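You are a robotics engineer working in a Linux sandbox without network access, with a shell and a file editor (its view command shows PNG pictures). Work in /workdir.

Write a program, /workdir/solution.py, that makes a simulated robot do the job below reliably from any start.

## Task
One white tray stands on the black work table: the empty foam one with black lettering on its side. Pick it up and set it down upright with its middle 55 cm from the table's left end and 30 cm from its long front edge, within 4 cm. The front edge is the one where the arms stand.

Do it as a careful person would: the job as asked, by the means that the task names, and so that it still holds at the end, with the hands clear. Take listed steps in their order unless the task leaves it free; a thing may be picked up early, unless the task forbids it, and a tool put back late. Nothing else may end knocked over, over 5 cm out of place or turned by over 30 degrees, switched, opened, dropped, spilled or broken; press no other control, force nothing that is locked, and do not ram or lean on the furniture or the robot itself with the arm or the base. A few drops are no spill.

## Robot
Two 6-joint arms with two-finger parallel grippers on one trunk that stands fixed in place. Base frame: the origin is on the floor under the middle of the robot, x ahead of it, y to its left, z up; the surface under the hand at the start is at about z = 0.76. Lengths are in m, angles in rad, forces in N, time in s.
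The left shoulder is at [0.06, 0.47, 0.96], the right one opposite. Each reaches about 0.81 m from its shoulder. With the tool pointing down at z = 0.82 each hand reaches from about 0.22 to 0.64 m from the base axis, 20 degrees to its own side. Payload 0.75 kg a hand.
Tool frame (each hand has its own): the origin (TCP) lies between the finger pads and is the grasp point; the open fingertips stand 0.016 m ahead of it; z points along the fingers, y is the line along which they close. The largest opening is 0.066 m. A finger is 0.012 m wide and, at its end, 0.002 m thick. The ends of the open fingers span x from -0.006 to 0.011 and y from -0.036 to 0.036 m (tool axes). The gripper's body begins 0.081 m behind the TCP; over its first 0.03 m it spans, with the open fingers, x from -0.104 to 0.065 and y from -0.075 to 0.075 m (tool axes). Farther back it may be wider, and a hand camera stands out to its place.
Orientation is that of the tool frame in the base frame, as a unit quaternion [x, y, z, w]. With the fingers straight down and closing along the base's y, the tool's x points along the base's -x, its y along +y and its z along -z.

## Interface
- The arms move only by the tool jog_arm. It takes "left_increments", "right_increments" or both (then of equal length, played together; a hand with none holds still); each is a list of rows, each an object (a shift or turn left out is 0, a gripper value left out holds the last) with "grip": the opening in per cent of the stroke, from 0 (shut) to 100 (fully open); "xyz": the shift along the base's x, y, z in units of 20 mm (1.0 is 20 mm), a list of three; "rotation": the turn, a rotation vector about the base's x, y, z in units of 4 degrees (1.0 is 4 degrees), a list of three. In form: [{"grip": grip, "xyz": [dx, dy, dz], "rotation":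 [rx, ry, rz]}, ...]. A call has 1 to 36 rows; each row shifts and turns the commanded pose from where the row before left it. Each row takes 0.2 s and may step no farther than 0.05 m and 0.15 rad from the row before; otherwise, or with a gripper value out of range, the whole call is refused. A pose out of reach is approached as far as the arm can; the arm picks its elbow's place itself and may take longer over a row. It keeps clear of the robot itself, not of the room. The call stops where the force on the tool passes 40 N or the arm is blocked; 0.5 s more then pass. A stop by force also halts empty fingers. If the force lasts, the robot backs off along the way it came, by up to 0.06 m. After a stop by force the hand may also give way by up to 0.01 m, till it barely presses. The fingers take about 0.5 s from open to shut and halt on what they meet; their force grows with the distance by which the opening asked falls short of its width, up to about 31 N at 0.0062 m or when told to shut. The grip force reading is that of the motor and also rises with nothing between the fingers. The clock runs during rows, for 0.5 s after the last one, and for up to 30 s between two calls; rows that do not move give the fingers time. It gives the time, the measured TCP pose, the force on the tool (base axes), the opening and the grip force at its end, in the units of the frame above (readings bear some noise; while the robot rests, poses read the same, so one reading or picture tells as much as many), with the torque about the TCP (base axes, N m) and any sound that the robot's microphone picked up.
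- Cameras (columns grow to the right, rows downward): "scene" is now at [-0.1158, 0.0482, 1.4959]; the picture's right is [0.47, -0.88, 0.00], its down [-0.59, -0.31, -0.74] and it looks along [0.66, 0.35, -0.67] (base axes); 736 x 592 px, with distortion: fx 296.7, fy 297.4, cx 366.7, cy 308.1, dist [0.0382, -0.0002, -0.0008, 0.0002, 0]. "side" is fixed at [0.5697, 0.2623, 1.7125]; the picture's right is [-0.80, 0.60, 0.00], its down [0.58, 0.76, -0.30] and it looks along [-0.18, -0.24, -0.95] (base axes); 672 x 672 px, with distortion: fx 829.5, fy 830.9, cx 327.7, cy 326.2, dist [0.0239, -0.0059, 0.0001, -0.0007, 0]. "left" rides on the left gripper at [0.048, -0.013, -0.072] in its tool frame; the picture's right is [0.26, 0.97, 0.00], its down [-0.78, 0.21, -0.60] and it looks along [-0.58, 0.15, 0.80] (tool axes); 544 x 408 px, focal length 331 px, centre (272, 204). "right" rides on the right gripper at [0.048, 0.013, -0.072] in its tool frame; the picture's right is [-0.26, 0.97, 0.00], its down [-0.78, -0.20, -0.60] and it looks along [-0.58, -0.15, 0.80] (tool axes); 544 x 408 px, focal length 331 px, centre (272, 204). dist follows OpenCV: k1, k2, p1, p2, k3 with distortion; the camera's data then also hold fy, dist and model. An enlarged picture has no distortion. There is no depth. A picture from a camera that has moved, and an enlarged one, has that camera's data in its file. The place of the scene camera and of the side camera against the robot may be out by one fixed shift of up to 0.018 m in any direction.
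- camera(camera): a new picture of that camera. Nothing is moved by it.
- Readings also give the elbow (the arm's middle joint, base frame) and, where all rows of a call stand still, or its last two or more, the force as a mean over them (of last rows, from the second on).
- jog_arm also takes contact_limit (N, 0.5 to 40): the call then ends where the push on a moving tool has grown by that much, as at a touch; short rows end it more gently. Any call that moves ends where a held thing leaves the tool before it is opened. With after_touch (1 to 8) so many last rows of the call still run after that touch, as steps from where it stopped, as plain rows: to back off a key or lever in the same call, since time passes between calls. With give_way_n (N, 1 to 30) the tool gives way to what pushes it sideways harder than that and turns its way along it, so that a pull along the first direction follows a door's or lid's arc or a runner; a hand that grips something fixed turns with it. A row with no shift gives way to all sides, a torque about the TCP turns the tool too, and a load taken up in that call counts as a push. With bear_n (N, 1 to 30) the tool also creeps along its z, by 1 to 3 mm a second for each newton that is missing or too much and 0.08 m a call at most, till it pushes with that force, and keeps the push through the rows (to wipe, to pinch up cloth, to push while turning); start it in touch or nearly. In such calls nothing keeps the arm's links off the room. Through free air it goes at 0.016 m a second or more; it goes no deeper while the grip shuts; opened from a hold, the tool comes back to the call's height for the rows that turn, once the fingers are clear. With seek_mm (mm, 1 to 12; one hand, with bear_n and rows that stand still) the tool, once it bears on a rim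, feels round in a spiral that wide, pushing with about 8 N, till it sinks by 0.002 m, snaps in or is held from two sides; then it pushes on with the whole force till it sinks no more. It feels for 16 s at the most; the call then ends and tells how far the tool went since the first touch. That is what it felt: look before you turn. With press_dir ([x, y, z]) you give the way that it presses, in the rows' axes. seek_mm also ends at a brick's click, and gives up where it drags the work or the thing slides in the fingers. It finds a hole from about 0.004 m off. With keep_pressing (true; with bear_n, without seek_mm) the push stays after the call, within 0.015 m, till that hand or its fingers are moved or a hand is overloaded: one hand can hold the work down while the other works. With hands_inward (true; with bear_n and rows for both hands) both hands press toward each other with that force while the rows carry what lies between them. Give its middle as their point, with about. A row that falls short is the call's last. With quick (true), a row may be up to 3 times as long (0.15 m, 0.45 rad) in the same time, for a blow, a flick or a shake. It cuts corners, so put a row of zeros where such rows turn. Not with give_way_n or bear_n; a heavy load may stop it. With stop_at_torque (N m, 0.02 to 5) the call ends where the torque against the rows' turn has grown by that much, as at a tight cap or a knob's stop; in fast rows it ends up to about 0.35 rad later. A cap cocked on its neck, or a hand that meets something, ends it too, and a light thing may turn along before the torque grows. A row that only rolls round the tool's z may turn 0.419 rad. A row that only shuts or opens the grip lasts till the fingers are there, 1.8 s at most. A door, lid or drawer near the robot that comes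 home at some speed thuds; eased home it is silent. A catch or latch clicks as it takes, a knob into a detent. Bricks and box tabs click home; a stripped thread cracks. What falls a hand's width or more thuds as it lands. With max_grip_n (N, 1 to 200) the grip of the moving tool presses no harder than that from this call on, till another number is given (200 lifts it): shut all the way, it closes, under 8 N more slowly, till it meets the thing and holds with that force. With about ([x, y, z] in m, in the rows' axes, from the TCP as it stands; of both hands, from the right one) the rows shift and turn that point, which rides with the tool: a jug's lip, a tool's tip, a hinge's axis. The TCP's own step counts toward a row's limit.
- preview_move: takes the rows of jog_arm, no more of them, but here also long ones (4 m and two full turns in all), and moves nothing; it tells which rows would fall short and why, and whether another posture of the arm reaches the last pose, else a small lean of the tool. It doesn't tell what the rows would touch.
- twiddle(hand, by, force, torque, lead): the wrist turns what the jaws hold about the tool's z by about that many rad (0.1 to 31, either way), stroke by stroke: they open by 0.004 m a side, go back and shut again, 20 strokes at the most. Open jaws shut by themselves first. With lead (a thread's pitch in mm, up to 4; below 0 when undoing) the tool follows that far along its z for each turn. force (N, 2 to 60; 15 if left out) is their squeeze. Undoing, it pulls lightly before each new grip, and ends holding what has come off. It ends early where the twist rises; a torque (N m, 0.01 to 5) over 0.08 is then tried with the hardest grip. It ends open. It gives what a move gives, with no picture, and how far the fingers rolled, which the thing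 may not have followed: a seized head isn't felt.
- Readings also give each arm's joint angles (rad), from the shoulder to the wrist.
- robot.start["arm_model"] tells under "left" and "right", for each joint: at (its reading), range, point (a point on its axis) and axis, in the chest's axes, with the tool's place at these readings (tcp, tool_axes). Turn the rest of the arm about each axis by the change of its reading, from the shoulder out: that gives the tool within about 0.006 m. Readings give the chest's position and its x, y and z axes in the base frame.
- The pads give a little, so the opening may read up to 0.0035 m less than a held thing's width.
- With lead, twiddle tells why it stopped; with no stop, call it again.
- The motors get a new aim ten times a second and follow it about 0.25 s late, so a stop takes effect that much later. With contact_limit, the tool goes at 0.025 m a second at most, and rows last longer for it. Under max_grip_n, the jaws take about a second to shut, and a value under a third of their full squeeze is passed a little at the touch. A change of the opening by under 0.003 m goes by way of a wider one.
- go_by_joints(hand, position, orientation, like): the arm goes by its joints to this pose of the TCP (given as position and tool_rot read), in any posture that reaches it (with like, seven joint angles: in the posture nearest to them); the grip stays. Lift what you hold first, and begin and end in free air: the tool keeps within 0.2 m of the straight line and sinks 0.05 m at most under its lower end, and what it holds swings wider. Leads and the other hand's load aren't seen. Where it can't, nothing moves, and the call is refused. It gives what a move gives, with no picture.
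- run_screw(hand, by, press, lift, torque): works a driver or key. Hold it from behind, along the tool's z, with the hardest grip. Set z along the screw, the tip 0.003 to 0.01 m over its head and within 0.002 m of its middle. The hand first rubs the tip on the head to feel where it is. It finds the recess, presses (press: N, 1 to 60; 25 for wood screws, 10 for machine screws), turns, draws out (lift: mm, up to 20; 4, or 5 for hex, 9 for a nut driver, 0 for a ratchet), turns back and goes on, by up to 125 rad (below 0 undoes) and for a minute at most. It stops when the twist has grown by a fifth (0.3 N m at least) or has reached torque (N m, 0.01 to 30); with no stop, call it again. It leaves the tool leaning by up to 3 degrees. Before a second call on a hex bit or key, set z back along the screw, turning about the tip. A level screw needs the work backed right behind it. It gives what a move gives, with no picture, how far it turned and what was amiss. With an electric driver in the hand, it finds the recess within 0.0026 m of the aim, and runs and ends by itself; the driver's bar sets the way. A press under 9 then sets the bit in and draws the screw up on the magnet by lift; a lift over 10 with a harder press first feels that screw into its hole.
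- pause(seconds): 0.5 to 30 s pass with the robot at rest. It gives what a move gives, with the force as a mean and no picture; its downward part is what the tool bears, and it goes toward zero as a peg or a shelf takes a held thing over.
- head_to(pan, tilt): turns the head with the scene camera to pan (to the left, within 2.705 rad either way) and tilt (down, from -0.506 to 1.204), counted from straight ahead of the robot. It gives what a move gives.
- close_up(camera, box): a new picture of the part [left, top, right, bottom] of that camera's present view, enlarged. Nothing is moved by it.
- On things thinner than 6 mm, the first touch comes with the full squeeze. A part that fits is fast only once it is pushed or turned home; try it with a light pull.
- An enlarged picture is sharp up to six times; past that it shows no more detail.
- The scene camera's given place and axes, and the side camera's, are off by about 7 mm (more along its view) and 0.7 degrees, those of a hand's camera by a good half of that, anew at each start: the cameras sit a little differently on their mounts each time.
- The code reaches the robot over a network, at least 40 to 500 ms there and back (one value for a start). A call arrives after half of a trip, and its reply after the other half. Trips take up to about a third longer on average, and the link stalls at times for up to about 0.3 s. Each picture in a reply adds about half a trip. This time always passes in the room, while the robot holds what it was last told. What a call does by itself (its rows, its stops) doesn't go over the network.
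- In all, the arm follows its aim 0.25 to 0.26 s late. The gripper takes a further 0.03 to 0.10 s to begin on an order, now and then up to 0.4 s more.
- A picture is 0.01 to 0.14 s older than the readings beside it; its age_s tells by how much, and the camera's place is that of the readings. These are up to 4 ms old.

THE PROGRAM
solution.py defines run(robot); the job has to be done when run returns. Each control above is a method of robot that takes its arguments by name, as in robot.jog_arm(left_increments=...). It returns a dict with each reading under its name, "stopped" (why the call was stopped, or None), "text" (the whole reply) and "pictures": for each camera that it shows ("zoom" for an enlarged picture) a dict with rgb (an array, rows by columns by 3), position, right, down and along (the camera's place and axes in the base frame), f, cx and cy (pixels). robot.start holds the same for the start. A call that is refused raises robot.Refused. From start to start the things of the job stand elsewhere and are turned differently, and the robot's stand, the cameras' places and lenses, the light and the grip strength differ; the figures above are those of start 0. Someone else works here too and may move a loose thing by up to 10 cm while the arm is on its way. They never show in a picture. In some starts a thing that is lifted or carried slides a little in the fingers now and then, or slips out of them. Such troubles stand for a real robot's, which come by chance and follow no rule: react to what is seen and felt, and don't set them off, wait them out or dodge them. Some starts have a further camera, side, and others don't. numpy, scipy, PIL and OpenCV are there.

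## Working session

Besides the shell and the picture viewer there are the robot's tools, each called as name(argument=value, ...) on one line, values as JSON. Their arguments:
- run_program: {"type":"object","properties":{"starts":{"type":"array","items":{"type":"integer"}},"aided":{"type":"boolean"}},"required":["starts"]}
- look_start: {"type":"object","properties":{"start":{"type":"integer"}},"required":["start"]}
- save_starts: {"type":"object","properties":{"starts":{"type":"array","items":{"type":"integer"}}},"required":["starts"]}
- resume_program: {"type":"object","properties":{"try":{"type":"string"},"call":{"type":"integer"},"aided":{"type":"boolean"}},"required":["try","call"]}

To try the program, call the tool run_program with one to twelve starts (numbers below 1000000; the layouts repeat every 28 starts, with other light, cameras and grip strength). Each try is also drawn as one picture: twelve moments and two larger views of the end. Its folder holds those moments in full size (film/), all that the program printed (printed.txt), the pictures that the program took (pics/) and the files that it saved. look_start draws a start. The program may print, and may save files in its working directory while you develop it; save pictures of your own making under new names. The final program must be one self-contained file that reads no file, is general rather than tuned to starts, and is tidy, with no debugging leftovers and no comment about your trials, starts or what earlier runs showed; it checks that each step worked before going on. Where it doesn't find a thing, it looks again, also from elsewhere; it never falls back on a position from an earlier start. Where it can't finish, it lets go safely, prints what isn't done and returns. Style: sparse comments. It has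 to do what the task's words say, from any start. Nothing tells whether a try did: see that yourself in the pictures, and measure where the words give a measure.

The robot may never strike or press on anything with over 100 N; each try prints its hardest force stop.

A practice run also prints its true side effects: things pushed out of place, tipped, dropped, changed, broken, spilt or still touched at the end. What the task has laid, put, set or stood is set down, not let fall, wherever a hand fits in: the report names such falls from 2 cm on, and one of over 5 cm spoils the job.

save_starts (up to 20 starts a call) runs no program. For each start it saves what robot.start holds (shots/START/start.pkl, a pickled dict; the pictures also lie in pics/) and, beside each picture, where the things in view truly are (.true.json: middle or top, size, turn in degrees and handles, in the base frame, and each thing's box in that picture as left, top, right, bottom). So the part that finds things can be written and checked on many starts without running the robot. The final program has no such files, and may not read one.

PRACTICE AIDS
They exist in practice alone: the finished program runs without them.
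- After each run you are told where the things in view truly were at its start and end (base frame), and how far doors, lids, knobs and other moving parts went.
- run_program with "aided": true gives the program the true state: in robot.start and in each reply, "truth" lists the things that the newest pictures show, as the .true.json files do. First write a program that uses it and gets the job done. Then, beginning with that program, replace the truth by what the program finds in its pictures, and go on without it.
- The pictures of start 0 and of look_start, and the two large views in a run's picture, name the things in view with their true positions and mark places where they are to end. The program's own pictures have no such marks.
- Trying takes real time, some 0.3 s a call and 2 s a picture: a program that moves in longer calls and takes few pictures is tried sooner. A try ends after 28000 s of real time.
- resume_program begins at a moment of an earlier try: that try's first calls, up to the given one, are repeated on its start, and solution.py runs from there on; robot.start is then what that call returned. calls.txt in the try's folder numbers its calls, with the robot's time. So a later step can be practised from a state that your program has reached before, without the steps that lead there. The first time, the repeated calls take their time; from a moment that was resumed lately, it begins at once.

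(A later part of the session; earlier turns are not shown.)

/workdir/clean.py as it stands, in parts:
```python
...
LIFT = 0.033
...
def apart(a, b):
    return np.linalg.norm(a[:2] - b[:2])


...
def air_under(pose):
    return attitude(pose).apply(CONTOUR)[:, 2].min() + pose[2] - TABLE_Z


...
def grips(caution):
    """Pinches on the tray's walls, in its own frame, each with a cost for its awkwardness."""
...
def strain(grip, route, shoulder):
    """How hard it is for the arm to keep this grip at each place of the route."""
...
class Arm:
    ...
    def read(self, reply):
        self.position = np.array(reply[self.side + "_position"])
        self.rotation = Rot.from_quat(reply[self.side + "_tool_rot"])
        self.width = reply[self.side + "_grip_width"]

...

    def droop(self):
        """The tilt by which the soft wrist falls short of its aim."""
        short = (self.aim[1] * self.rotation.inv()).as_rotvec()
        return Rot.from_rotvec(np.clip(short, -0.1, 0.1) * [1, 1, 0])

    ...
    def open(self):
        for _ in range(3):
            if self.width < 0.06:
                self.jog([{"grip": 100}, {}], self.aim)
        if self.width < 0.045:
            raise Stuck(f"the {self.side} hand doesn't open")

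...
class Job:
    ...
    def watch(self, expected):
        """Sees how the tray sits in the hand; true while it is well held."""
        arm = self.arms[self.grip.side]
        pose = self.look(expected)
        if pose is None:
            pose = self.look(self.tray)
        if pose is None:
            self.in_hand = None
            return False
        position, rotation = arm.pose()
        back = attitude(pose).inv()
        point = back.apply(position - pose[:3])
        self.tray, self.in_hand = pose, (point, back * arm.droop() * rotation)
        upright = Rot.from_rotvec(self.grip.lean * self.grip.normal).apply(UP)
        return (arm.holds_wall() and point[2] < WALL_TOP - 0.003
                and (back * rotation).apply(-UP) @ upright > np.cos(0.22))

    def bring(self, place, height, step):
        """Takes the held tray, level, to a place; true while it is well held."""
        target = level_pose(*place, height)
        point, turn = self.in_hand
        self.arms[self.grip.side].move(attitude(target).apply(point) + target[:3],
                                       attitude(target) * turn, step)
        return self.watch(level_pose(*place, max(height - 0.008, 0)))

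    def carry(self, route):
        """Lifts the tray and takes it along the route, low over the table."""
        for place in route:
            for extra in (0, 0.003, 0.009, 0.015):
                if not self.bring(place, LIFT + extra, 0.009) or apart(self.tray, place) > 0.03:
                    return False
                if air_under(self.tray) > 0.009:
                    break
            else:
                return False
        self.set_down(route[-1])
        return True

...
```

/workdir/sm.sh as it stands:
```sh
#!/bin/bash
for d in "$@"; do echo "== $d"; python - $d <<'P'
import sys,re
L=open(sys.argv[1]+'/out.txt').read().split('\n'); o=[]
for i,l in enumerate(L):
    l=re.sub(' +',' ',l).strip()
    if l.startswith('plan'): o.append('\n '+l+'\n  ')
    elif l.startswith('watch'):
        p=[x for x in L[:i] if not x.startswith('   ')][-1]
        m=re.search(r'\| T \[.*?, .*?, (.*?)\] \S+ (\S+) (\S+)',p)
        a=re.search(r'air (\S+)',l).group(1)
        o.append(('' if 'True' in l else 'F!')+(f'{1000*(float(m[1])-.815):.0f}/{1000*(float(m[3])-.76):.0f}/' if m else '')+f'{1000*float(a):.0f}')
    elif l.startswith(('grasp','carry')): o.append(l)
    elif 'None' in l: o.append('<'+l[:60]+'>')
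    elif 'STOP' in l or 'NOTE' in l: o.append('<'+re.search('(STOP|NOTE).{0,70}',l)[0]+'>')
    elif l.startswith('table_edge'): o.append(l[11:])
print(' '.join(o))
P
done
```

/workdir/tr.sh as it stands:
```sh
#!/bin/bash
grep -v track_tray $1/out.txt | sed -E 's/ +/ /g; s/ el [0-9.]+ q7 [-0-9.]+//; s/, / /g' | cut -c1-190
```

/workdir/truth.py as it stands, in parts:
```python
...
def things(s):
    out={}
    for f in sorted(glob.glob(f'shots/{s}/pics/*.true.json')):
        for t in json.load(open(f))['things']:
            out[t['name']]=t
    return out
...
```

View /workdir/runs/008_start13/film.png

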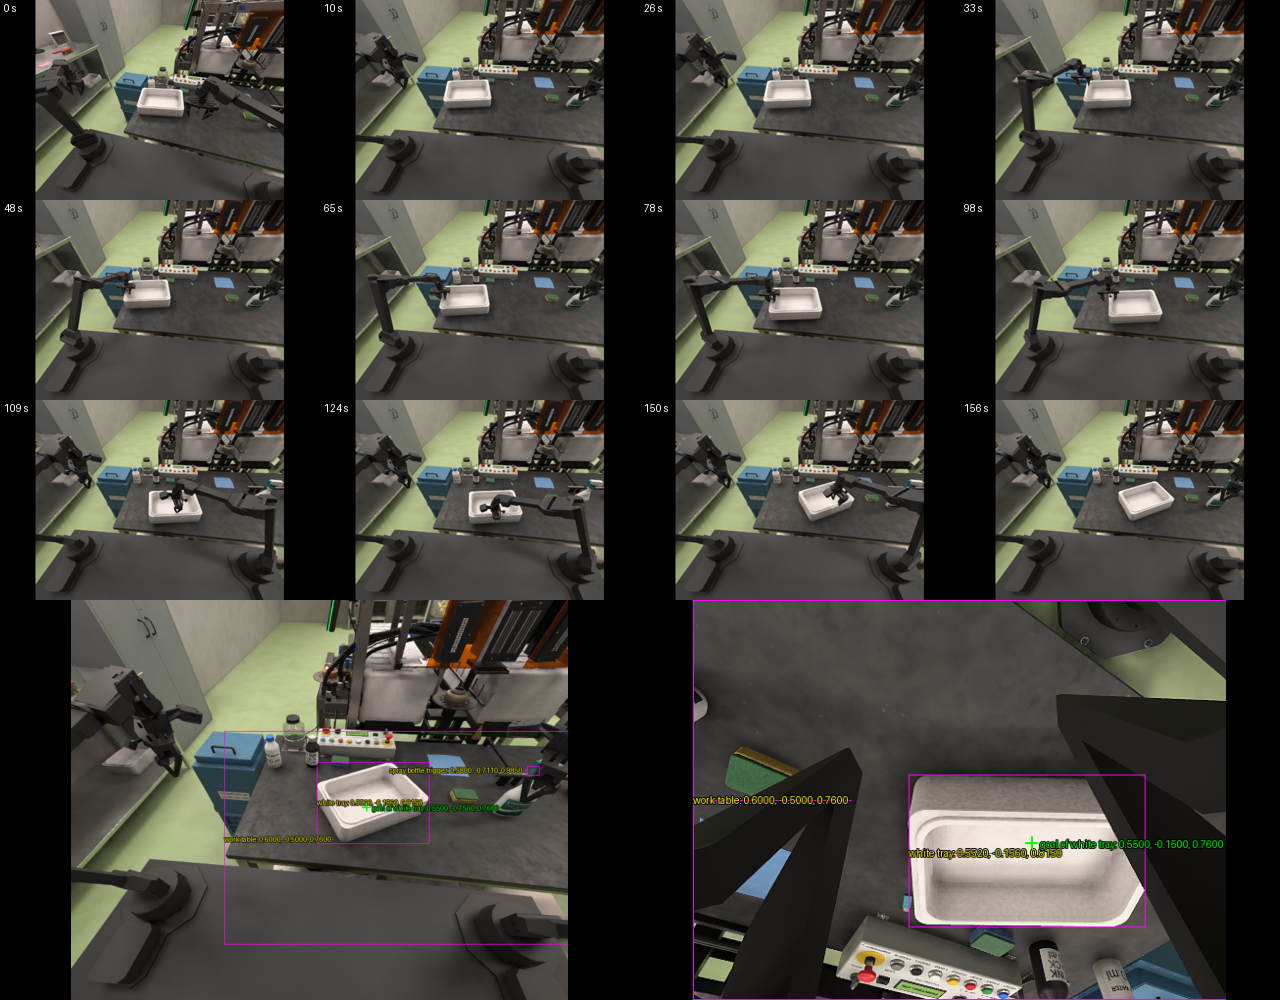

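```bash
cd /workdir && python - <<'E'
s=open('clean.py').read()
s=s.replace('''    def droop(self):''','''    def sag(self):
        return np.clip(self.aim[0][2] - self.position[2], 0, 0.02)

    def droop(self):''')
s=s.replace('''        for place in route:
            for extra in (0, 0.003, 0.009, 0.015):
                if not self.bring(place, LIFT + extra, 0.009) or apart(self.tray, place) > 0.03:
                    return False
                if air_under(self.tray) > 0.009:''','''        arm = self.arms[self.grip.side]
        for place in route:
            for extra in (0, 0, 0.005, 0.01):
                height = LIFT + extra + 0.7 * arm.sag()
                if not self.bring(place, height, 0.009) or apart(self.tray, place) > 0.03:
                    return False
                if air_under(self.tray) > 0.012:''')
open('clean.py','w').write(s)
E
cat clean.py tail.py > solution.py; python -c "import solution"
```

```text
(no output)
```

run_program(starts=[11,12,14,15,16,17,18,20,21,24,25,26], aided=true)

```text
start 11: the program ran to its end; ended at 90 s after 50 calls; force stops 0; side effects: none; picture: runs/009_start11/film.png
truly, at the start (base frame, m): white tray middle [0.434, 0.198, 0.815], turned 131.0 degrees; work table top [0.55, -0.5, 0.76], turned -90.0 degrees
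truly, at the end (base frame, m): white tray middle [0.497, -0.151, 0.815], turned 110.0 degrees; work table top [0.55, -0.5, 0.76], turned -90.0 degrees
Done: the tray stands 0.3 cm from its place.

start 12: the program ran to its end; ended at 64 s after 47 calls; force stops 0; side effects: none; picture: runs/009_start12/film.png
truly, at the start (base frame, m): white tray middle [0.451, 0.089, 0.815], turned 178.0 degrees; work table top [0.55, -0.4, 0.76], turned -90.0 degrees
truly, at the end (base frame, m): white tray middle [0.503, -0.056, 0.815], turned 138.0 degrees; work table top [0.55, -0.4, 0.76], turned -90.0 degrees; spray bottle trigger middle [0.53, -0.611, 0.985], turned to -0.0 degrees (shut 0.0, open 20.0); spray bottle middle [0.53, -0.648, 0.895], turned -90.0 degrees
truly, parts that move: spray bottle trigger turns from 0 (shut) to 20 (open) degrees: -0 at the start, -0 to -0 on the way, -0 at the end
Done: the tray stands 0.1 cm from its place.

start 14: the program ran to its end; ended at 75 s after 49 calls; force stops 0; side effects: none; picture: runs/009_start14/film.png
truly, at the start (base frame, m): white tray middle [0.43, 0.182, 0.815], turned 163.0 degrees; work table top [0.55, -0.5, 0.76], turned -90.0 degrees
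truly, at the end (base frame, m): white tray middle [0.503, -0.149, 0.815], turned 124.0 degrees; work table top [0.55, -0.5, 0.76], turned -90.0 degrees
Done: the tray stands 0.2 cm from its place.

start 15: the program ran to its end; ended at 68 s after 47 calls; force stops 0; side effects: none; picture: runs/009_start15/film.png
truly, at the start (base frame, m): white tray middle [0.423, 0.087, 0.815], turned -16.0 degrees; work table top [0.55, -0.4, 0.76], turned -90.0 degrees
truly, at the end (base frame, m): white tray middle [0.503, -0.057, 0.815], turned -56.0 degrees; work table top [0.55, -0.4, 0.76], turned -90.0 degrees; spray bottle trigger middle [0.53, -0.611, 0.985], turned to -0.0 degrees (shut 0.0, open 20.0); spray bottle middle [0.53, -0.648, 0.895], turned -90.0 degrees
truly, parts that move: spray bottle trigger turns from 0 (shut) to 20 (open) degrees: -0 at the start, -0 to -0 on the way, -0 at the end
Done: the tray stands 0.0 cm from its place.

start 16: the program ran to its end; ended at 84 s after 53 calls; force stops 0; side effects: none; picture: runs/009_start16/film.png
truly, at the start (base frame, m): white tray middle [0.401, 0.175, 0.815], turned -81.0 degrees; work table top [0.55, -0.5, 0.76], turned -90.0 degrees
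truly, at the end (base frame, m): white tray middle [0.5, -0.155, 0.815], turned -60.0 degrees; work table top [0.55, -0.5, 0.76], turned -90.0 degrees
truly, parts that move: right feed button slides from 0 (shut) to 4 (open) mm: -0 at the start, -0 to -0 on the way, -0 at the end; left feed button slides from 0 (shut) to 4 (open) mm: -0 at the start, -0 to -0 on the way, -0 at the end; emergency stop slides from 0 (shut) to 8 (open) mm: 0 at the start, 0 to 0 on the way, 0 at the end; load button slides from 0 (shut) to 4 (open) mm: -0 at the start, -0 to -0 on the way, -0 at the end
Done: the tray stands 0.2 cm from its place.

start 17: the program ran to its end; ended at 87 s after 53 calls; force stops 0; side effects: none; picture: runs/009_start17/film.png
truly, at the start (base frame, m): white tray middle [0.524, 0.124, 0.815], turned -108.0 degrees; work table top [0.55, -0.55, 0.76], turned -90.0 degrees
truly, at the end (base frame, m): white tray middle [0.509, -0.202, 0.815], turned -88.0 degrees; work table top [0.55, -0.55, 0.76], turned -90.0 degrees
truly, parts that move: spray bottle trigger turns from 0 (shut) to 20 (open) degrees: -0 at the start, -0 to -0 on the way, -0 at the end; right feed button slides from 0 (shut) to 4 (open) mm: -0 at the start, -0 to -0 on the way, -0 at the end; emergency stop slides from 0 (shut) to 8 (open) mm: 0 at the start, 0 to 0 on the way, 0 at the end
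Done: the tray stands 0.2 cm from its place.

start 18: the program ran to its end; ended at 141 s after 72 calls; force stops 0; side effects: none; picture: runs/009_start18/film.png
truly, at the start (base frame, m): white tray middle [0.465, 0.145, 0.815], turned -6.0 degrees; work table top [0.55, -0.5, 0.76], turned -90.0 degrees
truly, at the end (base frame, m): white tray middle [0.507, -0.153, 0.815], turned -6.0 degrees; work table top [0.55, -0.5, 0.76], turned -90.0 degrees
Done: the tray stands 0.2 cm from its place.

start 20: the program ran to its end; ended at 71 s after 49 calls; force stops 0; side effects: none; picture: runs/009_start20/film.png
truly, at the start (base frame, m): white tray middle [0.424, 0.087, 0.815], turned 100.0 degrees; work table top [0.55, -0.5, 0.76], turned -90.0 degrees
truly, at the end (base frame, m): white tray middle [0.499, -0.154, 0.815], turned 100.0 degrees; work table top [0.55, -0.5, 0.76], turned -90.0 degrees; spray bottle trigger middle [0.53, -0.711, 0.985], turned to -0.0 degrees (shut 0.0, open 20.0)
truly, parts that move: emergency stop slides from 0 (shut) to 8 (open) mm: 0 at the start, 0 to 0 on the way, 0 at the end; right feed button slides from 0 (shut) to 4 (open) mm: -0 at the start, -0 to -0 on the way, -0 at the end; left feed button slides from 0 (shut) to 4 (open) mm: -0 at the start, -0 to -0 on the way, -0 at the end; spray bottle trigger turns from 0 (shut) to 20 (open) degrees: -0 at the start, -0 to -0 on the way, -0 at the end
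Done: the tray stands 0.5 cm from its place.

start 21: the program ran to its end; ended at 147 s after 80 calls; force stops 0; side effects: none; picture: runs/009_start21/film.png
truly, at the start (base frame, m): white tray middle [0.441, 0.145, 0.815], turned 82.0 degrees; work table top [0.55, -0.55, 0.76], turned -90.0 degrees
truly, at the end (base frame, m): white tray middle [0.507, -0.202, 0.815], turned 103.0 degrees; work table top [0.55, -0.55, 0.76], turned -90.0 degrees; spray bottle trigger middle [0.53, -0.761, 0.985], turned to -0.0 degrees (shut 0.0, open 20.0)
truly, parts that move: spray bottle trigger turns from 0 (shut) to 20 (open) degrees: -0 at the start, -0 to -0 on the way, -0 at the end
Done: the tray stands 0.4 cm from its place.

start 24: the program ran to its end; ended at 80 s after 55 calls; force stops 0; side effects: none; picture: runs/009_start24/film.png
truly, at the start (base frame, m): white tray middle [0.414, 0.202, 0.815], turned 97.0 degrees; work table top [0.55, -0.5, 0.76], turned -90.0 degrees; lid middle [0.77, 0.211, 0.923], turned -90.0 degrees; rinse water bottle middle [0.77, 0.211, 0.844], turned -90.0 degrees
truly, at the end (base frame, m): white tray middle [0.502, -0.154, 0.815], turned 117.0 degrees; work table top [0.55, -0.5, 0.76], turned -90.0 degrees
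truly, parts that move: right feed button slides from 0 (shut) to 4 (open) mm: -0 at the start, -0 to -0 on the way, -0 at the end; emergency stop slides from 0 (shut) to 8 (open) mm: 0 at the start, 0 to 0 on the way, 0 at the end; left feed button slides from 0 (shut) to 4 (open) mm: -0 at the start, -0 to -0 on the way, -0 at the end; load button slides from 0 (shut) to 4 (open) mm: -0 at the start, -0 to -0 on the way, -0 at the end
Done: the tray stands 0.2 cm from its place.

start 25: the program ran to its end; ended at 70 s after 53 calls; force stops 0; side effects: none; picture: runs/009_start25/film.png
truly, at the start (base frame, m): white tray middle [0.416, 0.082, 0.815], turned 17.0 degrees; work table top [0.55, -0.55, 0.76], turned -90.0 degrees
truly, at the end (base frame, m): white tray middle [0.509, -0.201, 0.815], turned 16.0 degrees; work table top [0.55, -0.55, 0.76], turned -90.0 degrees
truly, parts that move: spray bottle trigger turns from 0 (shut) to 20 (open) degrees: -0 at the start, -0 to -0 on the way, -0 at the end
Done: the tray stands 0.3 cm from its place.

start 26: the program ran to its end; ended at 72 s after 55 calls; force stops 0; side effects: none; picture: runs/009_start26/film.png
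truly, at the start (base frame, m): white tray middle [0.522, 0.158, 0.815], turned 100.0 degrees; work table top [0.55, -0.5, 0.76], turned -90.0 degrees; lid middle [0.79, -0.003, 0.923], turned -110.0 degrees
truly, at the end (base frame, m): white tray middle [0.501, -0.152, 0.815], turned 100.0 degrees; work table top [0.55, -0.5, 0.76], turned -90.0 degrees
Done: the tray stands 0.1 cm from its place.
```

```bash
cd /workdir; ./sm.sh runs/009_*
```

```text
== runs/009_start11
(180.2, -0.197) (90.2, 0.401) (181.0, -0.202) (91.0, 0.397) 
 plan left [0.188 0.031 0.074] -0.1 from [0.43 0.204 2.286] to [ 0.501 -0.146 1.936] 9 goal [ 0.501 -0.146]
   0/0/-0 grasp True 26/22/22 42/36/37 39/36/36 37/37/35 37/36/35 36/36/34 35/34/33 32/31/30 33/32/31 0/0/-3 carry True
== runs/009_start12
(180.6, -0.214) (90.6, 0.492) (180.6, -0.214) (90.6, 0.492) 
 plan left [-0.188 0. 0.074] 0.0 from [ 0.461 0.092 -0.035] to [ 0.515 -0.053 -0.733] 6 goal [ 0.515 -0.053]
   0/0/-2 grasp True 9/-1/1 26/22/24 37/35/33 44/40/37 36/36/35 36/34/34 34/31/33 1/0/1 carry True
== runs/009_start14
(179.8, -0.189) (89.8, 0.406) (180.2, -0.19) (90.2, 0.403) 
 plan left [0.188 0. 0.074] 0.0 from [0.415 0.189 2.849] to [ 0.489 -0.145 2.151] 8 goal [ 0.489 -0.145]
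   0/0/-2 grasp True 29/26/27 43/40/39 37/37/35 34/30/33 36/34/35 34/31/33 33/31/33 32/29/30 0/0/-3 carry True
== runs/009_start15
(180.6, -0.196) (90.6, 0.484) (180.6, -0.198) (90.6, 0.484) 
 plan left [-0.188 0. 0.074] 0.0 from [ 0.415 0.082 -0.276] to [ 0.498 -0.061 -0.974] 6 goal [ 0.498 -0.061]
   0/0/-1 grasp True 16/7/10 32/29/31 46/40/38 35/33/33 38/37/35 34/31/32 35/33/34 0/0/-3 carry True
== runs/009_start16
(180.2, -0.202) (90.2, 0.401) (180.2, -0.204) (90.2, 0.401) 
 plan right [-0.188 0.046 0.074] 0.1 from [0.401 0.182 1.736] to [ 0.504 -0.147 2.085] 9 goal [ 0.504 -0.147]
   0/0/0 grasp True 4/-1/2 23/20/26 26/23/28 29/26/30 29/25/29 29/25/29 30/25/30 31/26/30 25/19/19 39/35/36 1/0/-0 carry True
== runs/009_start17
(181.0, -0.215) (91.0, 0.345) (181.4, -0.216) (91.4, 0.343) 
 plan right [-0.188 0.031 0.074] 0.2 from [0.535 0.13 1.263] to [ 0.52 -0.195 1.612] 9 goal [ 0.52 -0.195]
   0/0/-1 grasp True 0/0/1 17/13/18 20/15/22 26/23/26 28/25/30 29/27/28 30/28/30 30/28/29 30/30/30 29/26/27 1/0/-0 carry True
== runs/009_start18
(181.4, -0.207) (91.4, 0.389) (181.4, -0.211) (91.4, 0.389) 
 plan left [-0.188 0. 0.074] 0.0 from [ 0.468 0.148 -0.102] to [ 0.469 -0.001 -0.102] 4 goal [ 0.513 -0.149]
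   0/0/-0 grasp True 13/3/4 33/32/33 42/36/36 35/34/33 33/32/31 0/0/-2 carry True 
 plan right [-0.022 -0.126 0.074] 0.0 from [ 0.469 0.002 -0.1 ] to [ 0.513 -0.149 -0.1 ] 5 goal [ 0.513 -0.149]
   0/0/-1 grasp True 10/7/10 22/18/26 31/25/31 29/25/29 30/26/30 40/34/33 0/0/-1 carry True
== runs/009_start20
(180.6, -0.2) (90.6, 0.387) (180.6, -0.2) (90.6, 0.387) 
 plan right [-0.188 0.015 0.074] 0.1 from [0.421 0.082 1.749] to [ 0.502 -0.157 1.749] 7 goal [ 0.502 -0.157]
   0/0/-0 grasp True 6/0/2 25/21/26 27/25/29 28/25/29 30/26/30 30/27/29 30/27/29 43/36/37 0/0/0 carry True
== runs/009_start21
(179.8, -0.209) (89.8, 0.347) (180.2, -0.21) (90.2, 0.344) 
 plan right [-0.188 0.031 0.074] 0.1 from [0.45 0.141 1.418] to [ 0.51 -0.205 1.767] 11 goal [ 0.51 -0.205]
   0/0/-1 grasp True 11/4/7 16/11/15 22/21/24 25/25/26 30/29/31 31/28/30 16/-1/2 26/25/26 24/14/15 28/17/19 35/31/31 F!37/32/34 carry False F!1/0/-1 
 plan right [0. 0.126 0.074] 0.0 from [ 0.464 -0.208 1.784] to [ 0.51 -0.205 1.784] 2 goal [ 0.51 -0.205]
   0/0/-2 grasp True 15/6/10 32/30/33 42/38/38 0/0/-1 carry True
== runs/009_start24
(179.8, -0.194) (89.8, 0.383) (180.2, -0.196) (90.2, 0.38) 
 plan right [-0.188 0.046 0.074] 0.1 from [0.407 0.188 1.686] to [ 0.495 -0.168 2.035] 10 goal [ 0.495 -0.168]
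   0/0/-1 grasp True 5/-1/3 17/13/20 22/19/25 27/24/28 29/27/30 29/28/31 28/26/28 31/28/30 31/28/30 34/32/33 42/37/36 0/0/-3 carry True
== runs/009_start25
(180.2, -0.213) (90.2, 0.348) (180.6, -0.211) (90.6, 0.343) 
 plan right [-0.188 -0.015 0.074] 0.0 from [0.424 0.084 0.285] to [ 0.513 -0.201 0.285] 7 goal [ 0.513 -0.201]
   0/0/-0 grasp True 5/-1/2 18/9/12 29/26/28 31/30/31 21/10/14 30/26/29 33/31/32 34/32/33 33/33/32 6/-1/-1 1/0/-1 carry True
== runs/009_start26
(181.4, -0.209) (91.4, 0.397) (181.0, -0.218) (91.0, 0.4) 
 plan left [0.188 0.046 0.074] -0.1 from [0.533 0.17 1.762] to [ 0.516 -0.141 1.762] 11 goal [ 0.516 -0.141]
   0/0/0 grasp True 19/16/17 33/32/34 32/31/32 42/36/35 37/35/35 35/34/33 35/35/34 35/33/32 32/30/29 32/31/31 34/33/32 2/0/-1 carry True
```

```bash
cd /workdir && cat > t7.py <<'E'
from clean import *; import truth,time
np.set_printoptions(precision=3,suppress=True,linewidth=200)
S={"left":np.array([.06,.47,.96]),"right":np.array([.06,-.47,.96])}
G=list(grips(1)); rng=np.random.default_rng(0)
for s in range(28):
    t=truth.things(s)['white tray']; a=np.linspace(0,2*np.pi,72)
    P=np.c_[t['centre'][0]+.1*np.cos(a),t['centre'][1]+.1*np.sin(a),np.radians(t['yaw'])+rng.normal(0,.1,72)]
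    c=np.min([strain(g,P,S[g.side])+k for g,k in G],0)
    print(s,t['centre'][:2],t['yaw'],'unreach',np.isinf(c).mean().round(2),'max',c[np.isfinite(c)].max().round(1))
E
python t7.py; ./tr.sh runs/009_start21 | sed -n 22,56p
```

```text
0 [0.537, 0.204] 87.0 unreach 0.0 max 0.5
1 [0.458, 0.105] 171.0 unreach 0.0 max 0.4
2 [0.509, 0.172] 96.0 unreach 0.0 max 0.5
3 [0.507, 0.135] -72.0 unreach 0.0 max 0.6
4 [0.481, 0.183] 101.0 unreach 0.0 max 0.3
5 [0.406, 0.176] 88.0 unreach 0.0 max 0.0
6 [0.465, 0.099] -86.0 unreach 0.0 max 0.6
7 [0.427, 0.084] -86.0 unreach 0.0 max 0.4
8 [0.536, 0.096] -77.0 unreach 0.0 max 2.0
9 [0.567, -0.004] 0.0 unreach 0.01 max 3.4
10 [0.471, 0.08] -90.0 unreach 0.0 max 0.9
11 [0.434, 0.198] 131.0 unreach 0.0 max 0.3
12 [0.451, 0.089] 178.0 unreach 0.0 max 0.5
13 [0.599, 0.177] 99.0 unreach 0.0 max 2.8
14 [0.43, 0.182] 163.0 unreach 0.0 max 0.3
15 [0.423, 0.087] -16.0 unreach 0.0 max 0.3
16 [0.401, 0.175] -81.0 unreach 0.0 max 0.0
17 [0.524, 0.124] -108.0 unreach 0.0 max 1.3
18 [0.465, 0.145] -6.0 unreach 0.0 max 0.3
19 [0.433, 0.159] -79.0 unreach 0.0 max 0.3
20 [0.424, 0.087] 100.0 unreach 0.0 max 0.3
21 [0.441, 0.145] 82.0 unreach 0.0 max 0.0
22 [0.482, 0.128] -179.0 unreach 0.0 max 0.5
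23 [0.467, 0.125] 49.0 unreach 0.0 max 0.0
24 [0.414, 0.202] 97.0 unreach 0.0 max 0.0
25 [0.416, 0.082] 17.0 unreach 0.0 max 0.2
26 [0.522, 0.158] 100.0 unreach 0.0 max 0.7
27 [0.472, 0.117] 68.0 unreach 0.0 max 0.3
49.0 right 4 [0.3911 -0.0379 0.8298] [-9.4 -11.8 3.5] w 0.0232 | T [0.44 0.141 0.815] 82.0 0 0.76
 watch True [-0.185 0.03 0.07 ] air -0.001 z 0.0 tilt [ 0.2 -0.2] droop [-0.4 0.5]
 grasp True
52.2 right 6 [0.3896 -0.0404 0.8457] [-7.5 -9.1 -6.6] w 0.0232 | T [0.439 0.138 0.826] 82.0 2 0.764
 watch True [-0.186 0.028 0.068] air 0.007 z 0.013 tilt [-1.3 0.8] droop [ 1.4 -0.6]
55.0 right 3 [0.3903 -0.0396 0.8494] [13.3 21.7 -4.3] w 0.0232 | T [0.44 0.139 0.831] 82.0 1 0.771
 watch True [-0.185 0.028 0.068] air 0.015 z 0.019 tilt [-0.8 0.7] droop [ 2.1 -1.1]
57.9 right 4 [0.3724 -0.0409 0.852] [15.6 21.7 -3.9] w 0.0232 | T [0.423 0.137 0.837] 82.0 0 0.781
 watch True [-0.186 0.028 0.068] air 0.024 z 0.025 tilt [ 0.3 -0.2] droop [ 2. -1.]
61.5 right 7 [0.379 -0.0912 0.8549] [13.0 18.5 -5.0] w 0.0232 | T [0.42 0.089 0.84] 84.0 0 0.785
 watch True [-0.186 0.026 0.068] air 0.026 z 0.027 tilt [0.2 0.1] droop [ 1.7 -1.2]
64.8 right 7 [0.3895 -0.1415 0.8598] [14.1 14.6 -4.4] w 0.0232 | T [0.42 0.041 0.845] 87.0 0 0.789
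 watch True [-0.186 0.025 0.068] air 0.031 z 0.032 tilt [ 0.1 -0.1] droop [ 1.4 -1.3]
68.3 right 7 [0.3999 -0.1918 0.8592] [15.8 12.7 -5.2] w 0.0232 | T [0.42 -0.008 0.846] 90.0 1 0.788
 watch True [-0.186 0.024 0.069] air 0.03 z 0.032 tilt [ 0.5 -0.1] droop [ 1.1 -1.3]
71.6 right 7 [0.4115 -0.2421 0.86] [15.2 10.6 -4.8] w 0.0236 | T [0.421 -0.057 0.831] 93.0 5 0.759
 watch True [-0.187 0.024 0.075] air 0.002 z 0.018 tilt [-1.9 4.3] droop [ 0.8 -1.4]
74.5 right 4 [0.4124 -0.2441 0.8641] [15.1 8.9 -4.3] w 0.0236 | T [0.423 -0.059 0.841] 93.0 1 0.785
 watch True [-0.186 0.024 0.075] air 0.026 z 0.028 tilt [-0.3 0.3] droop [ 0.7 -1.7]
77.8 right 7 [0.4213 -0.2924 0.8671] [15.0 9.4 -3.8] w 0.0236 | T [0.421 -0.106 0.839] 96.0 4 0.774
 watch True [-0.187 0.024 0.079] air 0.015 z 0.025 tilt [-0.8 3.2] droop [ 0.5 -1.3]
81.1 right 7 [0.4312 -0.3409 0.8707] [14.9 6.2 -4.1] w 0.0236 | T [0.421 -0.153 0.843] 99.0 4 0.777
 watch True [-0.186 0.025 0.083] air 0.019 z 0.027 tilt [-0.1 3. ] droop [ 0.1 -1.7]
84.7 right 7 [0.4388 -0.3894 0.8755] [15.5 3.6 -5.1] w 0.0236 | T [0.422 -0.201 0.85] 102.0 1 0.791
 watch True [-0.187 0.025 0.084] air 0.031 z 0.034 tilt [ 0.6 -0.2] droop [-0.6 -1.8]
88.0 right 6 [0.4781 -0.3902 0.8828] [-15.1 -2.8 -2.4] w 0.0236 | T [0.46 -0.202 0.852] 102.0 2 0.792
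 watch False [-0.186 0.026 0.085] air 0.034 z 0.037 tilt [-0.3 1.1] droop [-0.5 -0.3]
 carry False
92.0 right 10 [0.4773 -0.391 0.8456] [2.0 1.6 9.6] w 0.0236 | T [0.458 -0.203 0.816] 103.0 0 0.76
 watch False [-0.187 0.025 0.085] air -0.001 z 0.001 tilt [-0.1 -0.3] droop [-0.8 0.2]
95.5 right 2 [0.4774 -0.3912 0.8457] [-3.8 -0.3 -1.1] w 0.0657 | T [0.458 -0.203 0.815] 103.0 0 0.76
98.2 right 9 [0.4728 -0.3907 0.9205] [-1.3 1.3 -10.1] w 0.0657 | T [0.458 -0.203 0.815] 103.0 0 0.76
101.3 right 11 [0.3045 -0.4475 1.1361] [1.1 2.2 -8.9] w 0.0657 | T [0.458 -0.203 0.815] 103.0 0 0.76
 spot_tray [ 0.473 -0.207 0.76 0. 0. 1.788]
 plan right [0. 0.126 0.074] 0.0 from [ 0.464 -0.208 1.784] to [ 0.51 -0.205 1.784] 2 goal [ 0.51 -0.205]
```

run_program(starts=[27,40,41,42,43,44,45,46,47,48,49,50], aided=true)

```text
start 27: the program ran to its end; ended at 76 s after 53 calls; force stops 0; side effects: none; picture: runs/010_start27/film.png
truly, at the start (base frame, m): white tray middle [0.472, 0.117, 0.815], turned 68.0 degrees; work table top [0.55, -0.5, 0.76], turned -90.0 degrees
truly, at the end (base frame, m): white tray middle [0.505, -0.148, 0.815], turned 108.0 degrees; work table top [0.55, -0.5, 0.76], turned -90.0 degrees
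truly, parts that move: right feed button slides from 0 (shut) to 4 (open) mm: -0 at the start, -0 to -0 on the way, -0 at the end; emergency stop slides from 0 (shut) to 8 (open) mm: 0 at the start, 0 to 0 on the way, 0 at the end; left feed button slides from 0 (shut) to 4 (open) mm: -0 at the start, -0 to -0 on the way, -0 at the end; load button slides from 0 (shut) to 4 (open) mm: -0 at the start, -0 to -0 on the way, -0 at the end
Done: the tray stands 0.2 cm from its place.

start 40: the program ran to its end; ended at 64 s after 47 calls; force stops 0; side effects: none; picture: runs/010_start40/film.png
truly, at the start (base frame, m): white tray middle [0.451, 0.089, 0.815], turned 178.0 degrees; work table top [0.55, -0.4, 0.76], turned -90.0 degrees; lid middle [0.79, 0.082, 0.923], turned -110.0 degrees; ink bottle middle [0.79, 0.082, 0.844], turned -110.0 degrees; rinse water bottle middle [0.77, 0.292, 0.844], turned -90.0 degrees
truly, at the end (base frame, m): white tray middle [0.498, -0.053, 0.815], turned 138.0 degrees; work table top [0.55, -0.4, 0.76], turned -90.0 degrees; spray bottle trigger middle [0.53, -0.611, 0.985], turned to -0.0 degrees (shut 0.0, open 20.0); spray bottle middle [0.53, -0.648, 0.895], turned -90.0 degrees
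truly, parts that move: spray bottle trigger turns from 0 (shut) to 20 (open) degrees: -0 at the start, -0 to -0 on the way, -0 at the end
Done: the tray stands 0.4 cm from its place.

start 41: the program ran to its end; ended at 133 s after 82 calls; force stops 0; side effects: none; picture: runs/010_start41/film.png
truly, at the start (base frame, m): white tray middle [0.599, 0.177, 0.815], turned 99.0 degrees; work table top [0.6, -0.5, 0.76], turned -90.0 degrees
truly, at the end (base frame, m): white tray middle [0.553, -0.154, 0.815], turned 100.0 degrees; work table top [0.6, -0.5, 0.76], turned -90.0 degrees
truly, parts that move: spray bottle trigger turns from 0 (shut) to 20 (open) degrees: -0 at the start, -0 to -0 on the way, -0 at the end
Done: the tray stands 0.1 cm from its place.

start 42: the program ran to its end; ended at 109 s after 72 calls; force stops 0; side effects: none; picture: runs/010_start42/film.png
truly, at the start (base frame, m): white tray middle [0.43, 0.182, 0.815], turned 163.0 degrees; work table top [0.55, -0.5, 0.76], turned -90.0 degrees; lid middle [0.77, 0.208, 0.923], turned -90.0 degrees
truly, at the end (base frame, m): white tray middle [0.505, -0.153, 0.815], turned 175.0 degrees; work table top [0.55, -0.5, 0.76], turned -90.0 degrees
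truly, parts that move: right feed button slides from 0 (shut) to 4 (open) mm: -0 at the start, -0 to -0 on the way, -0 at the end; emergency stop slides from 0 (shut) to 8 (open) mm: 0 at the start, 0 to 0 on the way, 0 at the end; left feed button slides from 0 (shut) to 4 (open) mm: -0 at the start, -0 to -0 on the way, -0 at the end
Done: the tray stands 0.1 cm from its place.

start 43: the program ran to its end; ended at 85 s after 47 calls; force stops 0; side effects: none; picture: runs/010_start43/film.png
truly, at the start (base frame, m): white tray middle [0.423, 0.087, 0.815], turned -16.0 degrees; work table top [0.55, -0.4, 0.76], turned -90.0 degrees; sponge middle [0.6, -0.5, 0.776]
truly, at the end (base frame, m): white tray middle [0.505, -0.057, 0.815], turned -56.0 degrees; work table top [0.55, -0.4, 0.76], turned -90.0 degrees; spray bottle trigger middle [0.53, -0.611, 0.985], turned to -0.0 degrees (shut 0.0, open 20.0); spray bottle middle [0.53, -0.648, 0.895], turned -90.0 degrees
truly, parts that move: spray bottle trigger turns from 0 (shut) to 20 (open) degrees: -0 at the start, -0 to -0 on the way, -0 at the end
Done: the tray stands 0.1 cm from its place.

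start 44: the program ran to its end; ended at 95 s after 53 calls; force stops 0; side effects: none; picture: runs/010_start44/film.png
truly, at the start (base frame, m): white tray middle [0.401, 0.175, 0.815], turned -81.0 degrees; work table top [0.55, -0.5, 0.76], turned -90.0 degrees; lid middle [0.79, 0.151, 0.923], turned -110.0 degrees
truly, at the end (base frame, m): white tray middle [0.5, -0.151, 0.815], turned -61.0 degrees; work table top [0.55, -0.5, 0.76], turned -90.0 degrees; spray bottle trigger middle [0.53, -0.711, 0.985], turned to -0.0 degrees (shut 0.0, open 20.0)
truly, parts that move: right feed button slides from 0 (shut) to 4 (open) mm: -0 at the start, -0 to -0 on the way, -0 at the end; left feed button slides from 0 (shut) to 4 (open) mm: -0 at the start, -0 to -0 on the way, -0 at the end; emergency stop slides from 0 (shut) to 8 (open) mm: 0 at the start, 0 to 0 on the way, 0 at the end; load button slides from 0 (shut) to 4 (open) mm: -0 at the start, -0 to -0 on the way, -0 at the end; purge button slides from 0 (shut) to 4 (open) mm: -0 at the start, -0 to -0 on the way, -0 at the end; spray bottle trigger turns from 0 (shut) to 20 (open) degrees: -0 at the start, -0 to -0 on the way, -0 at the end
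Done: the tray stands 0.3 cm from its place.

start 45: the program ran to its end; ended at 113 s after 78 calls; force stops 0; side effects: none; picture: runs/010_start45/film.png
truly, at the start (base frame, m): white tray middle [0.524, 0.124, 0.815], turned -108.0 degrees; work table top [0.55, -0.55, 0.76], turned -90.0 degrees
truly, at the end (base frame, m): white tray middle [0.509, -0.201, 0.815], turned -82.0 degrees; work table top [0.55, -0.55, 0.76], turned -90.0 degrees
truly, parts that move: spray bottle trigger turns from 0 (shut) to 20 (open) degrees: -0 at the start, -0 to -0 on the way, -0 at the end; right feed button slides from 0 (shut) to 4 (open) mm: -0 at the start, -0 to -0 on the way, -0 at the end; left feed button slides from 0 (shut) to 4 (open) mm: -0 at the start, -0 to -0 on the way, -0 at the end; emergency stop slides from 0 (shut) to 8 (open) mm: 0 at the start, 0 to 0 on the way, 0 at the end; load button slides from 0 (shut) to 4 (open) mm: -0 at the start, -0 to -0 on the way, -0 at the end
Done: the tray stands 0.2 cm from its place.

start 46: the program ran to its end; ended at 100 s after 56 calls; force stops 0; side effects: none; picture: runs/010_start46/film.png
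truly, at the start (base frame, m): white tray middle [0.465, 0.145, 0.815], turned -6.0 degrees; work table top [0.55, -0.5, 0.76], turned -90.0 degrees
truly, at the end (base frame, m): white tray middle [0.503, -0.147, 0.815], turned -26.0 degrees; work table top [0.55, -0.5, 0.76], turned -90.0 degrees
Done: the tray stands 0.6 cm from its place.

start 47: the program ran to its end; ended at 90 s after 51 calls; force stops 0; side effects: none; picture: runs/010_start47/film.png
truly, at the start (base frame, m): white tray middle [0.433, 0.159, 0.815], turned -79.0 degrees; work table top [0.55, -0.5, 0.76], turned -90.0 degrees
truly, at the end (base frame, m): white tray middle [0.5, -0.152, 0.815], turned -78.0 degrees; work table top [0.55, -0.5, 0.76], turned -90.0 degrees
Done: the tray stands 0.3 cm from its place.

start 48: the program ran to its end; ended at 71 s after 49 calls; force stops 0; side effects: none; picture: runs/010_start48/film.png
truly, at the start (base frame, m): white tray middle [0.424, 0.087, 0.815], turned 100.0 degrees; work table top [0.55, -0.5, 0.76], turned -90.0 degrees; lid middle [0.77, 0.301, 0.923], turned -90.0 degrees; lid middle [0.79, 0.091, 0.923], turned -110.0 degrees; rinse water bottle middle [0.77, 0.301, 0.844], turned -90.0 degrees; ink bottle middle [0.79, 0.091, 0.844], turned -110.0 degrees
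truly, at the end (base frame, m): white tray middle [0.505, -0.154, 0.815], turned 100.0 degrees; work table top [0.55, -0.5, 0.76], turned -90.0 degrees
truly, parts that move: spray bottle trigger turns from 0 (shut) to 20 (open) degrees: -0 at the start, -0 to -0 on the way, -0 at the end; emergency stop slides from 0 (shut) to 8 (open) mm: 0 at the start, 0 to 0 on the way, 0 at the end; right feed button slides from 0 (shut) to 4 (open) mm: -0 at the start, -0 to -0 on the way, -0 at the end; left feed button slides from 0 (shut) to 4 (open) mm: -0 at the start, -0 to -0 on the way, -0 at the end
Done: the tray stands 0.2 cm from its place.

start 49: the program ran to its end; ended at 79 s after 57 calls; force stops 0; side effects: none; picture: runs/010_start49/film.png
truly, at the start (base frame, m): white tray middle [0.441, 0.145, 0.815], turned 82.0 degrees; work table top [0.55, -0.55, 0.76], turned -90.0 degrees
truly, at the end (base frame, m): white tray middle [0.505, -0.2, 0.815], turned 102.0 degrees; work table top [0.55, -0.55, 0.76], turned -90.0 degrees
truly, parts that move: emergency stop slides from 0 (shut) to 8 (open) mm: 0 at the start, 0 to 0 on the way, 0 at the end; right feed button slides from 0 (shut) to 4 (open) mm: -0 at the start, -0 to -0 on the way, -0 at the end; left feed button slides from 0 (shut) to 4 (open) mm: -0 at the start, -0 to -0 on the way, -0 at the end; load button slides from 0 (shut) to 4 (open) mm: -0 at the start, -0 to -0 on the way, -0 at the end
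Done: the tray stands 0.1 cm from its place.

start 50: the program ran to its end; ended at 81 s after 57 calls; force stops 0; side effects: none; picture: runs/010_start50/film.png
truly, at the start (base frame, m): white tray middle [0.482, 0.128, 0.815], turned -179.0 degrees; work table top [0.6, -0.5, 0.76], turned -90.0 degrees
truly, at the end (base frame, m): white tray middle [0.553, -0.156, 0.815], turned -179.0 degrees; work table top [0.6, -0.5, 0.76], turned -90.0 degrees
truly, parts that move: spray bottle trigger turns from 0 (shut) to 20 (open) degrees: -0 at the start, -0 to -0 on the way, -0 at the end
Done: the tray stands 0.3 cm from its place.
```

```bash
cd /workdir; cat > odd.sh <<'E'
#!/bin/bash
for d in "$@"; do o=$(./sm.sh $d); if echo "$o" | grep -q -E 'False|F!|<'; then echo "$o"; else echo "== $d clean, legs $(echo "$o" | grep -c plan), max lift $(echo "$o" | grep -oE ' [0-9]+/' | tr -d ' /' | sort -n | tail -1)"; fi; done
E
chmod +x odd.sh; ./odd.sh runs/010_*
```

```text
== runs/010_start27 clean, legs 1, max lift 40
== runs/010_start40 clean, legs 1, max lift 45
== runs/010_start41
(179.8, -0.25) (89.8, 0.401) (180.2, -0.249) (90.2, 0.398) 
 plan left [0.188 0.015 0.074] -0.1 from [0.597 0.181 1.729] to [ 0.509 -0.056 1.729] 8 goal [ 0.549 -0.15 ]
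   0/0/0 grasp True 6/-1/3 1/0/6 11/-1/8 31/28/35 27/25/30 30/28/32 41/32/34 F!23/14/17 carry False F!0/0/0 
 plan right [-0.188 0.046 0.074] 0.1 from [0.501 0.092 1.722] to [ 0.549 -0.15 1.722] 6 goal [ 0.549 -0.15 ]
   0/0/1 grasp True 3/0/3 19/17/25 0/0/4 14/12/18 25/23/29 27/23/29 21/14/17 25/24/28 2/0/2 carry True
== runs/010_start42 clean, legs 2, max lift 43
== runs/010_start43 clean, legs 1, max lift 45
== runs/010_start44 clean, legs 1, max lift 44
== runs/010_start45 clean, legs 2, max lift 47
== runs/010_start46 clean, legs 1, max lift 52
== runs/010_start47 clean, legs 1, max lift 29
== runs/010_start48 clean, legs 1, max lift 43
== runs/010_start49 clean, legs 1, max lift 39
== runs/010_start50 clean, legs 1, max lift 43
```

```bash
cd /workdir && ./tr.sh runs/010_start41 | sed -n 19,70p; ./tr.sh runs/010_start46 | sed -n 19,36p
```

```text
 hand_error [-0.005 0.007 -0.001 0.012 0.028 0.044] (20 0.83 1.4)
34.5 left 4 [0.556 0.3582 0.9045] [2.8 -0.1 6.1] w 0.066 | T [0.599 0.177 0.815] 99.0 0 0.76
38.5 left 16 [0.5554 0.3577 0.8333] [3.6 -0.4 4.6] w 0.066 | T [0.599 0.177 0.815] 99.0 0 0.76
41.9 left 4 [0.5548 0.3582 0.8308] [6.7 -1.4 7.5] w 0.0238 | T [0.599 0.177 0.815] 99.0 0 0.76
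 watch True [0.19 0.016 0.069] air 0.0 z 0.001 tilt [-0.2 0.1] droop [0.5 0.1]
 grasp True
45.0 left 5 [0.547 0.3607 0.8423] [-0.4 0.1 -9.4] w 0.0235 | T [0.59 0.18 0.821] 99.0 2 0.759
 watch True [0.191 0.014 0.066] air 0.003 z 0.01 tilt [1.5 0.9] droop [ 0.1 -2.3]
47.7 left 3 [0.5503 0.3609 0.8555] [-0.5 -0.3 -8.6] w 0.0235 | T [0.592 0.179 0.816] 98.0 0 0.76
 watch True [0.193 0.01 0.084] air 0.006 z 0.009 tilt [0. 1.1] droop [ 0.1 -2.1]
50.5 left 4 [0.554 0.3637 0.8752] [0.2 0.0 -7.4] w 0.023 | T [0.598 0.184 0.826] 99.0 3 0.759
 watch True [0.193 0.01 0.085] air 0.008 z 0.019 tilt [2.8 0.7] droop [-0.1 -2.3]
52.8 left 3 [0.5567 0.3632 0.8855] [19.1 -5.6 -2.9] w 0.023 | T [0.601 0.181 0.846] 99.0 1 0.788
 watch True [0.193 0.011 0.088] air 0.035 z 0.036 tilt [ 0. -0.3] droop [-0.1 -2. ]
55.8 left 7 [0.513 0.3649 0.8815] [17.2 -4.3 -2.9] w 0.023 | T [0.556 0.183 0.842] 99.0 1 0.785
 watch True [0.192 0.013 0.09 ] air 0.03 z 0.031 tilt [-0. -0.3] droop [-0.3 -1.9]
58.8 left 7 [0.4675 0.3639 0.884] [15.6 -2.7 -4.5] w 0.023 | T [0.51 0.183 0.845] 99.0 1 0.788
 watch True [0.19 0.014 0.091] air 0.032 z 0.033 tilt [-0.2 -0.2] droop [-0.2 -1.8]
61.9 left 7 [0.4646 0.3144 0.8928] [-13.2 5.3 -2.3] w 0.023 | T [0.51 0.134 0.856] 99.0 3 0.792
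 watch True [0.188 0.017 0.093] air 0.034 z 0.042 tilt [-0.3 -2.6] droop [ 0.4 -0. ]
65.0 left 7 [0.4631 0.2659 0.8876] [-13.2 7.3 -1.2] w 0.0232 | T [0.51 0.089 0.838] 99.0 2 0.774
 watch False [0.188 0.019 0.094] air 0.017 z 0.025 tilt [2.1 0.7] droop [ 0.4 -0.1]
 carry False
68.3 left 9 [0.4607 0.2691 0.8567] [4.7 -3.2 14.3] w 0.0232 | T [0.503 0.089 0.815] 99.0 0 0.76
 watch False [0.188 0.018 0.095] air 0.0 z 0.001 tilt [-0.2 0.1] droop [0.3 0.6]
70.6 left 2 [0.4597 0.2696 0.8535] [1.0 -1.3 5.8] w 0.066 | T [0.504 0.089 0.815] 99.0 0 0.76
73.2 left 9 [0.4545 0.272 0.9213] [0.2 1.1 -8.9] w 0.066 | T [0.504 0.089 0.815] 99.0 0 0.76
76.4 left 12 [0.3071 0.4428 1.1387] [1.0 -1.8 -7.7] w 0.066 | T [0.504 0.089 0.815] 99.0 0 0.76
 spot_tray [0.504 0.091 0.76 0. 0. 1.725]
 plan right [-0.188 0.046 0.074] 0.1 from [0.501 0.092 1.722] to [ 0.549 -0.15 1.722] 6 goal [ 0.549 -0.15 ]
82.4 right 16 [0.4823 -0.1029 0.9333] [-21.9 -19.6 -6.1] w 0.066 | T [0.504 0.089 0.815] 99.0 0 0.76
 hand_error [-0.003 0.005 -0.001 0.005 0.019 0.004] (29 1.0 0.4)
85.2 right 2 [0.4848 -0.1044 0.9118] [9.1 10.0 5.4] w 0.066 | T [0.504 0.089 0.815] 99.0 0 0.76
 hand_error [-0.003 0.006 -0.001 -0.008 0.02 0.001] (28 1.0 0.5)
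88.2 right 4 [0.4858 -0.1066 0.8983] [10.8 9.5 5.1] w 0.066 | T [0.504 0.089 0.815] 99.0 0 0.76
92.1 right 16 [0.486 -0.1062 0.8337] [4.4 4.9 6.0] w 0.066 | T [0.504 0.089 0.815] 99.0 0 0.76
95.5 right 4 [0.4864 -0.1078 0.8317] [-1.8 -2.5 5.1] w 0.0232 | T [0.503 0.086 0.815] 99.0 0 0.76
 watch True [-0.188 0.046 0.068] air 0.001 z 0.002 tilt [-0.2 0.3] droop [-0.6 -0.1]
 grasp True
98.4 right 5 [0.4808 -0.113 0.8374] [-2.5 -3.1 -9.8] w 0.023 | T [0.5 0.08 0.818] 98.0 1 0.76
 watch True [-0.188 0.044 0.065] air 0.003 z 0.008 tilt [-0.8 1.3] droop [ 1.4 -2.3]
100.8 right 3 [0.4842 -0.111 0.8501] [12.4 11.4 -6.0] w 0.023 | T [0.501 0.083 0.834] 99.0 1 0.777
 watch True [-0.189 0.044 0.063] air 0.025 z 0.026 tilt [ 0.1 -0.2] droop [ 1.5 -2.2]
104.0 right 7 [0.4948 -0.1564 0.8558] [19.3 15.7 -2.5] w 0.0232 | T [0.511 0.038 0.815] 99.0 0 0.76
 watch True [-0.189 0.043 0.086] air 0.004 z 0.007 tilt [-0.4 1.1] droop [ 0.6 -1.4]
106.4 right 4 [0.4946 -0.1588 0.8696] [0.5 1.4 -7.9] w 0.0232 | T [0.51 0.035 0.829] 99.0 1 0.772
 watch True [-0.189 0.044 0.088] air 0.018 z 0.019 tilt [-0.3 0.2] droop [ 1. -2.2]
109.3 right 7 [0.5059 -0.2051 0.8797] [19.7 12.2 -2.6] w 0.0232 | T [0.522 -0.011 0.84] 99.0 1 0.783
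 watch True [-0.189 0.044 0.088] air 0.029 z 0.03 tilt [ 0. -0.4] droop [ 0.9 -1.9]
112.4 right 7 [0.5156 -0.2521 0.88] [19.4 11.7 -3.1] w 0.0232 | T [0.532 -0.058 0.842] 99.0 1 0.783
 watch True [-0.188 0.044 0.089] air 0.029 z 0.031 tilt [ 0.5 -0.2] droop [ 0.5 -2. ]
115.4 right 7 [0.525 -0.2999 0.8796] [19.3 8.2 -3.1] w 0.0232 | T [0.541 -0.106 0.836] 99.0 3 0.774
 hand_error [ 0.005 0.007 -0.004 0.088 0.049 -0.03 ] (32 1.0 4.0)
39.7 left 4 [0.2804 0.2163 0.9117] [0.5 -2.4 8.2] w 0.0659 | T [0.465 0.145 0.815] -6.0 0 0.76
43.9 left 16 [0.281 0.2172 0.8384] [2.4 -2.2 7.1] w 0.0659 | T [0.465 0.145 0.815] -6.0 0 0.76
47.2 left 4 [0.2803 0.2171 0.8376] [-0.5 0.7 4.2] w 0.023 | T [0.463 0.146 0.815] -6.0 0 0.76
 watch True [ 0.188 -0.046 0.076] air -0.002 z -0.001 tilt [ 0. -0.4] droop [ 0.6 -1.1]
 grasp True
50.5 left 6 [0.2742 0.2237 0.8646] [-1.7 0.2 -12.0] w 0.023 | T [0.456 0.153 0.83] -6.0 4 0.759
 watch True [ 0.188 -0.047 0.076] air 0.001 z 0.015 tilt [2.4 2.4] droop [-1.3 -2.7]
53.2 left 3 [0.2784 0.2204 0.8748] [12.1 -10.3 -3.3] w 0.023 | T [0.461 0.148 0.851] -6.0 0 0.794
 watch True [ 0.188 -0.047 0.076] air 0.034 z 0.035 tilt [ 0.1 -0. ] droop [-0.9 -2.5]
56.4 left 6 [0.2814 0.1839 0.878] [-8.3 11.3 -1.3] w 0.023 | T [0.461 0.103 0.858] -9.0 1 0.799
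 watch True [ 0.188 -0.047 0.077] air 0.037 z 0.042 tilt [-0.4 -1.1] droop [-0.3 -1.6]
59.7 left 6 [0.2868 0.1439 0.8757] [-8.5 11.7 -1.5] w 0.023 | T [0.46 0.053 0.852] -13.0 0 0.796
 watch True [ 0.187 -0.046 0.076] air 0.034 z 0.036 tilt [ 0.4 -0.4] droop [-0.4 -1.5]
63.0 left 6 [0.2924 0.1045 0.8739] [-8.5 12.8 -1.3] w 0.023 | T [0.46 0.005 0.85] -16.0 0 0.793
 watch True [ 0.187 -0.046 0.076] air 0.033 z 0.034 tilt [-0. 0.1] droop [-0.4 -1.7]
66.4 left 6 [0.3003 0.0631 0.8726] [-9.3 15.8 -1.2] w 0.023 | T [0.462 -0.045 0.848] -19.0 0 0.791
 watch True [ 0.188 -0.045 0.08 ] air 0.029 z 0.03 tilt [ 0.2 -0.3] droop [-0.4 -1.9]
```

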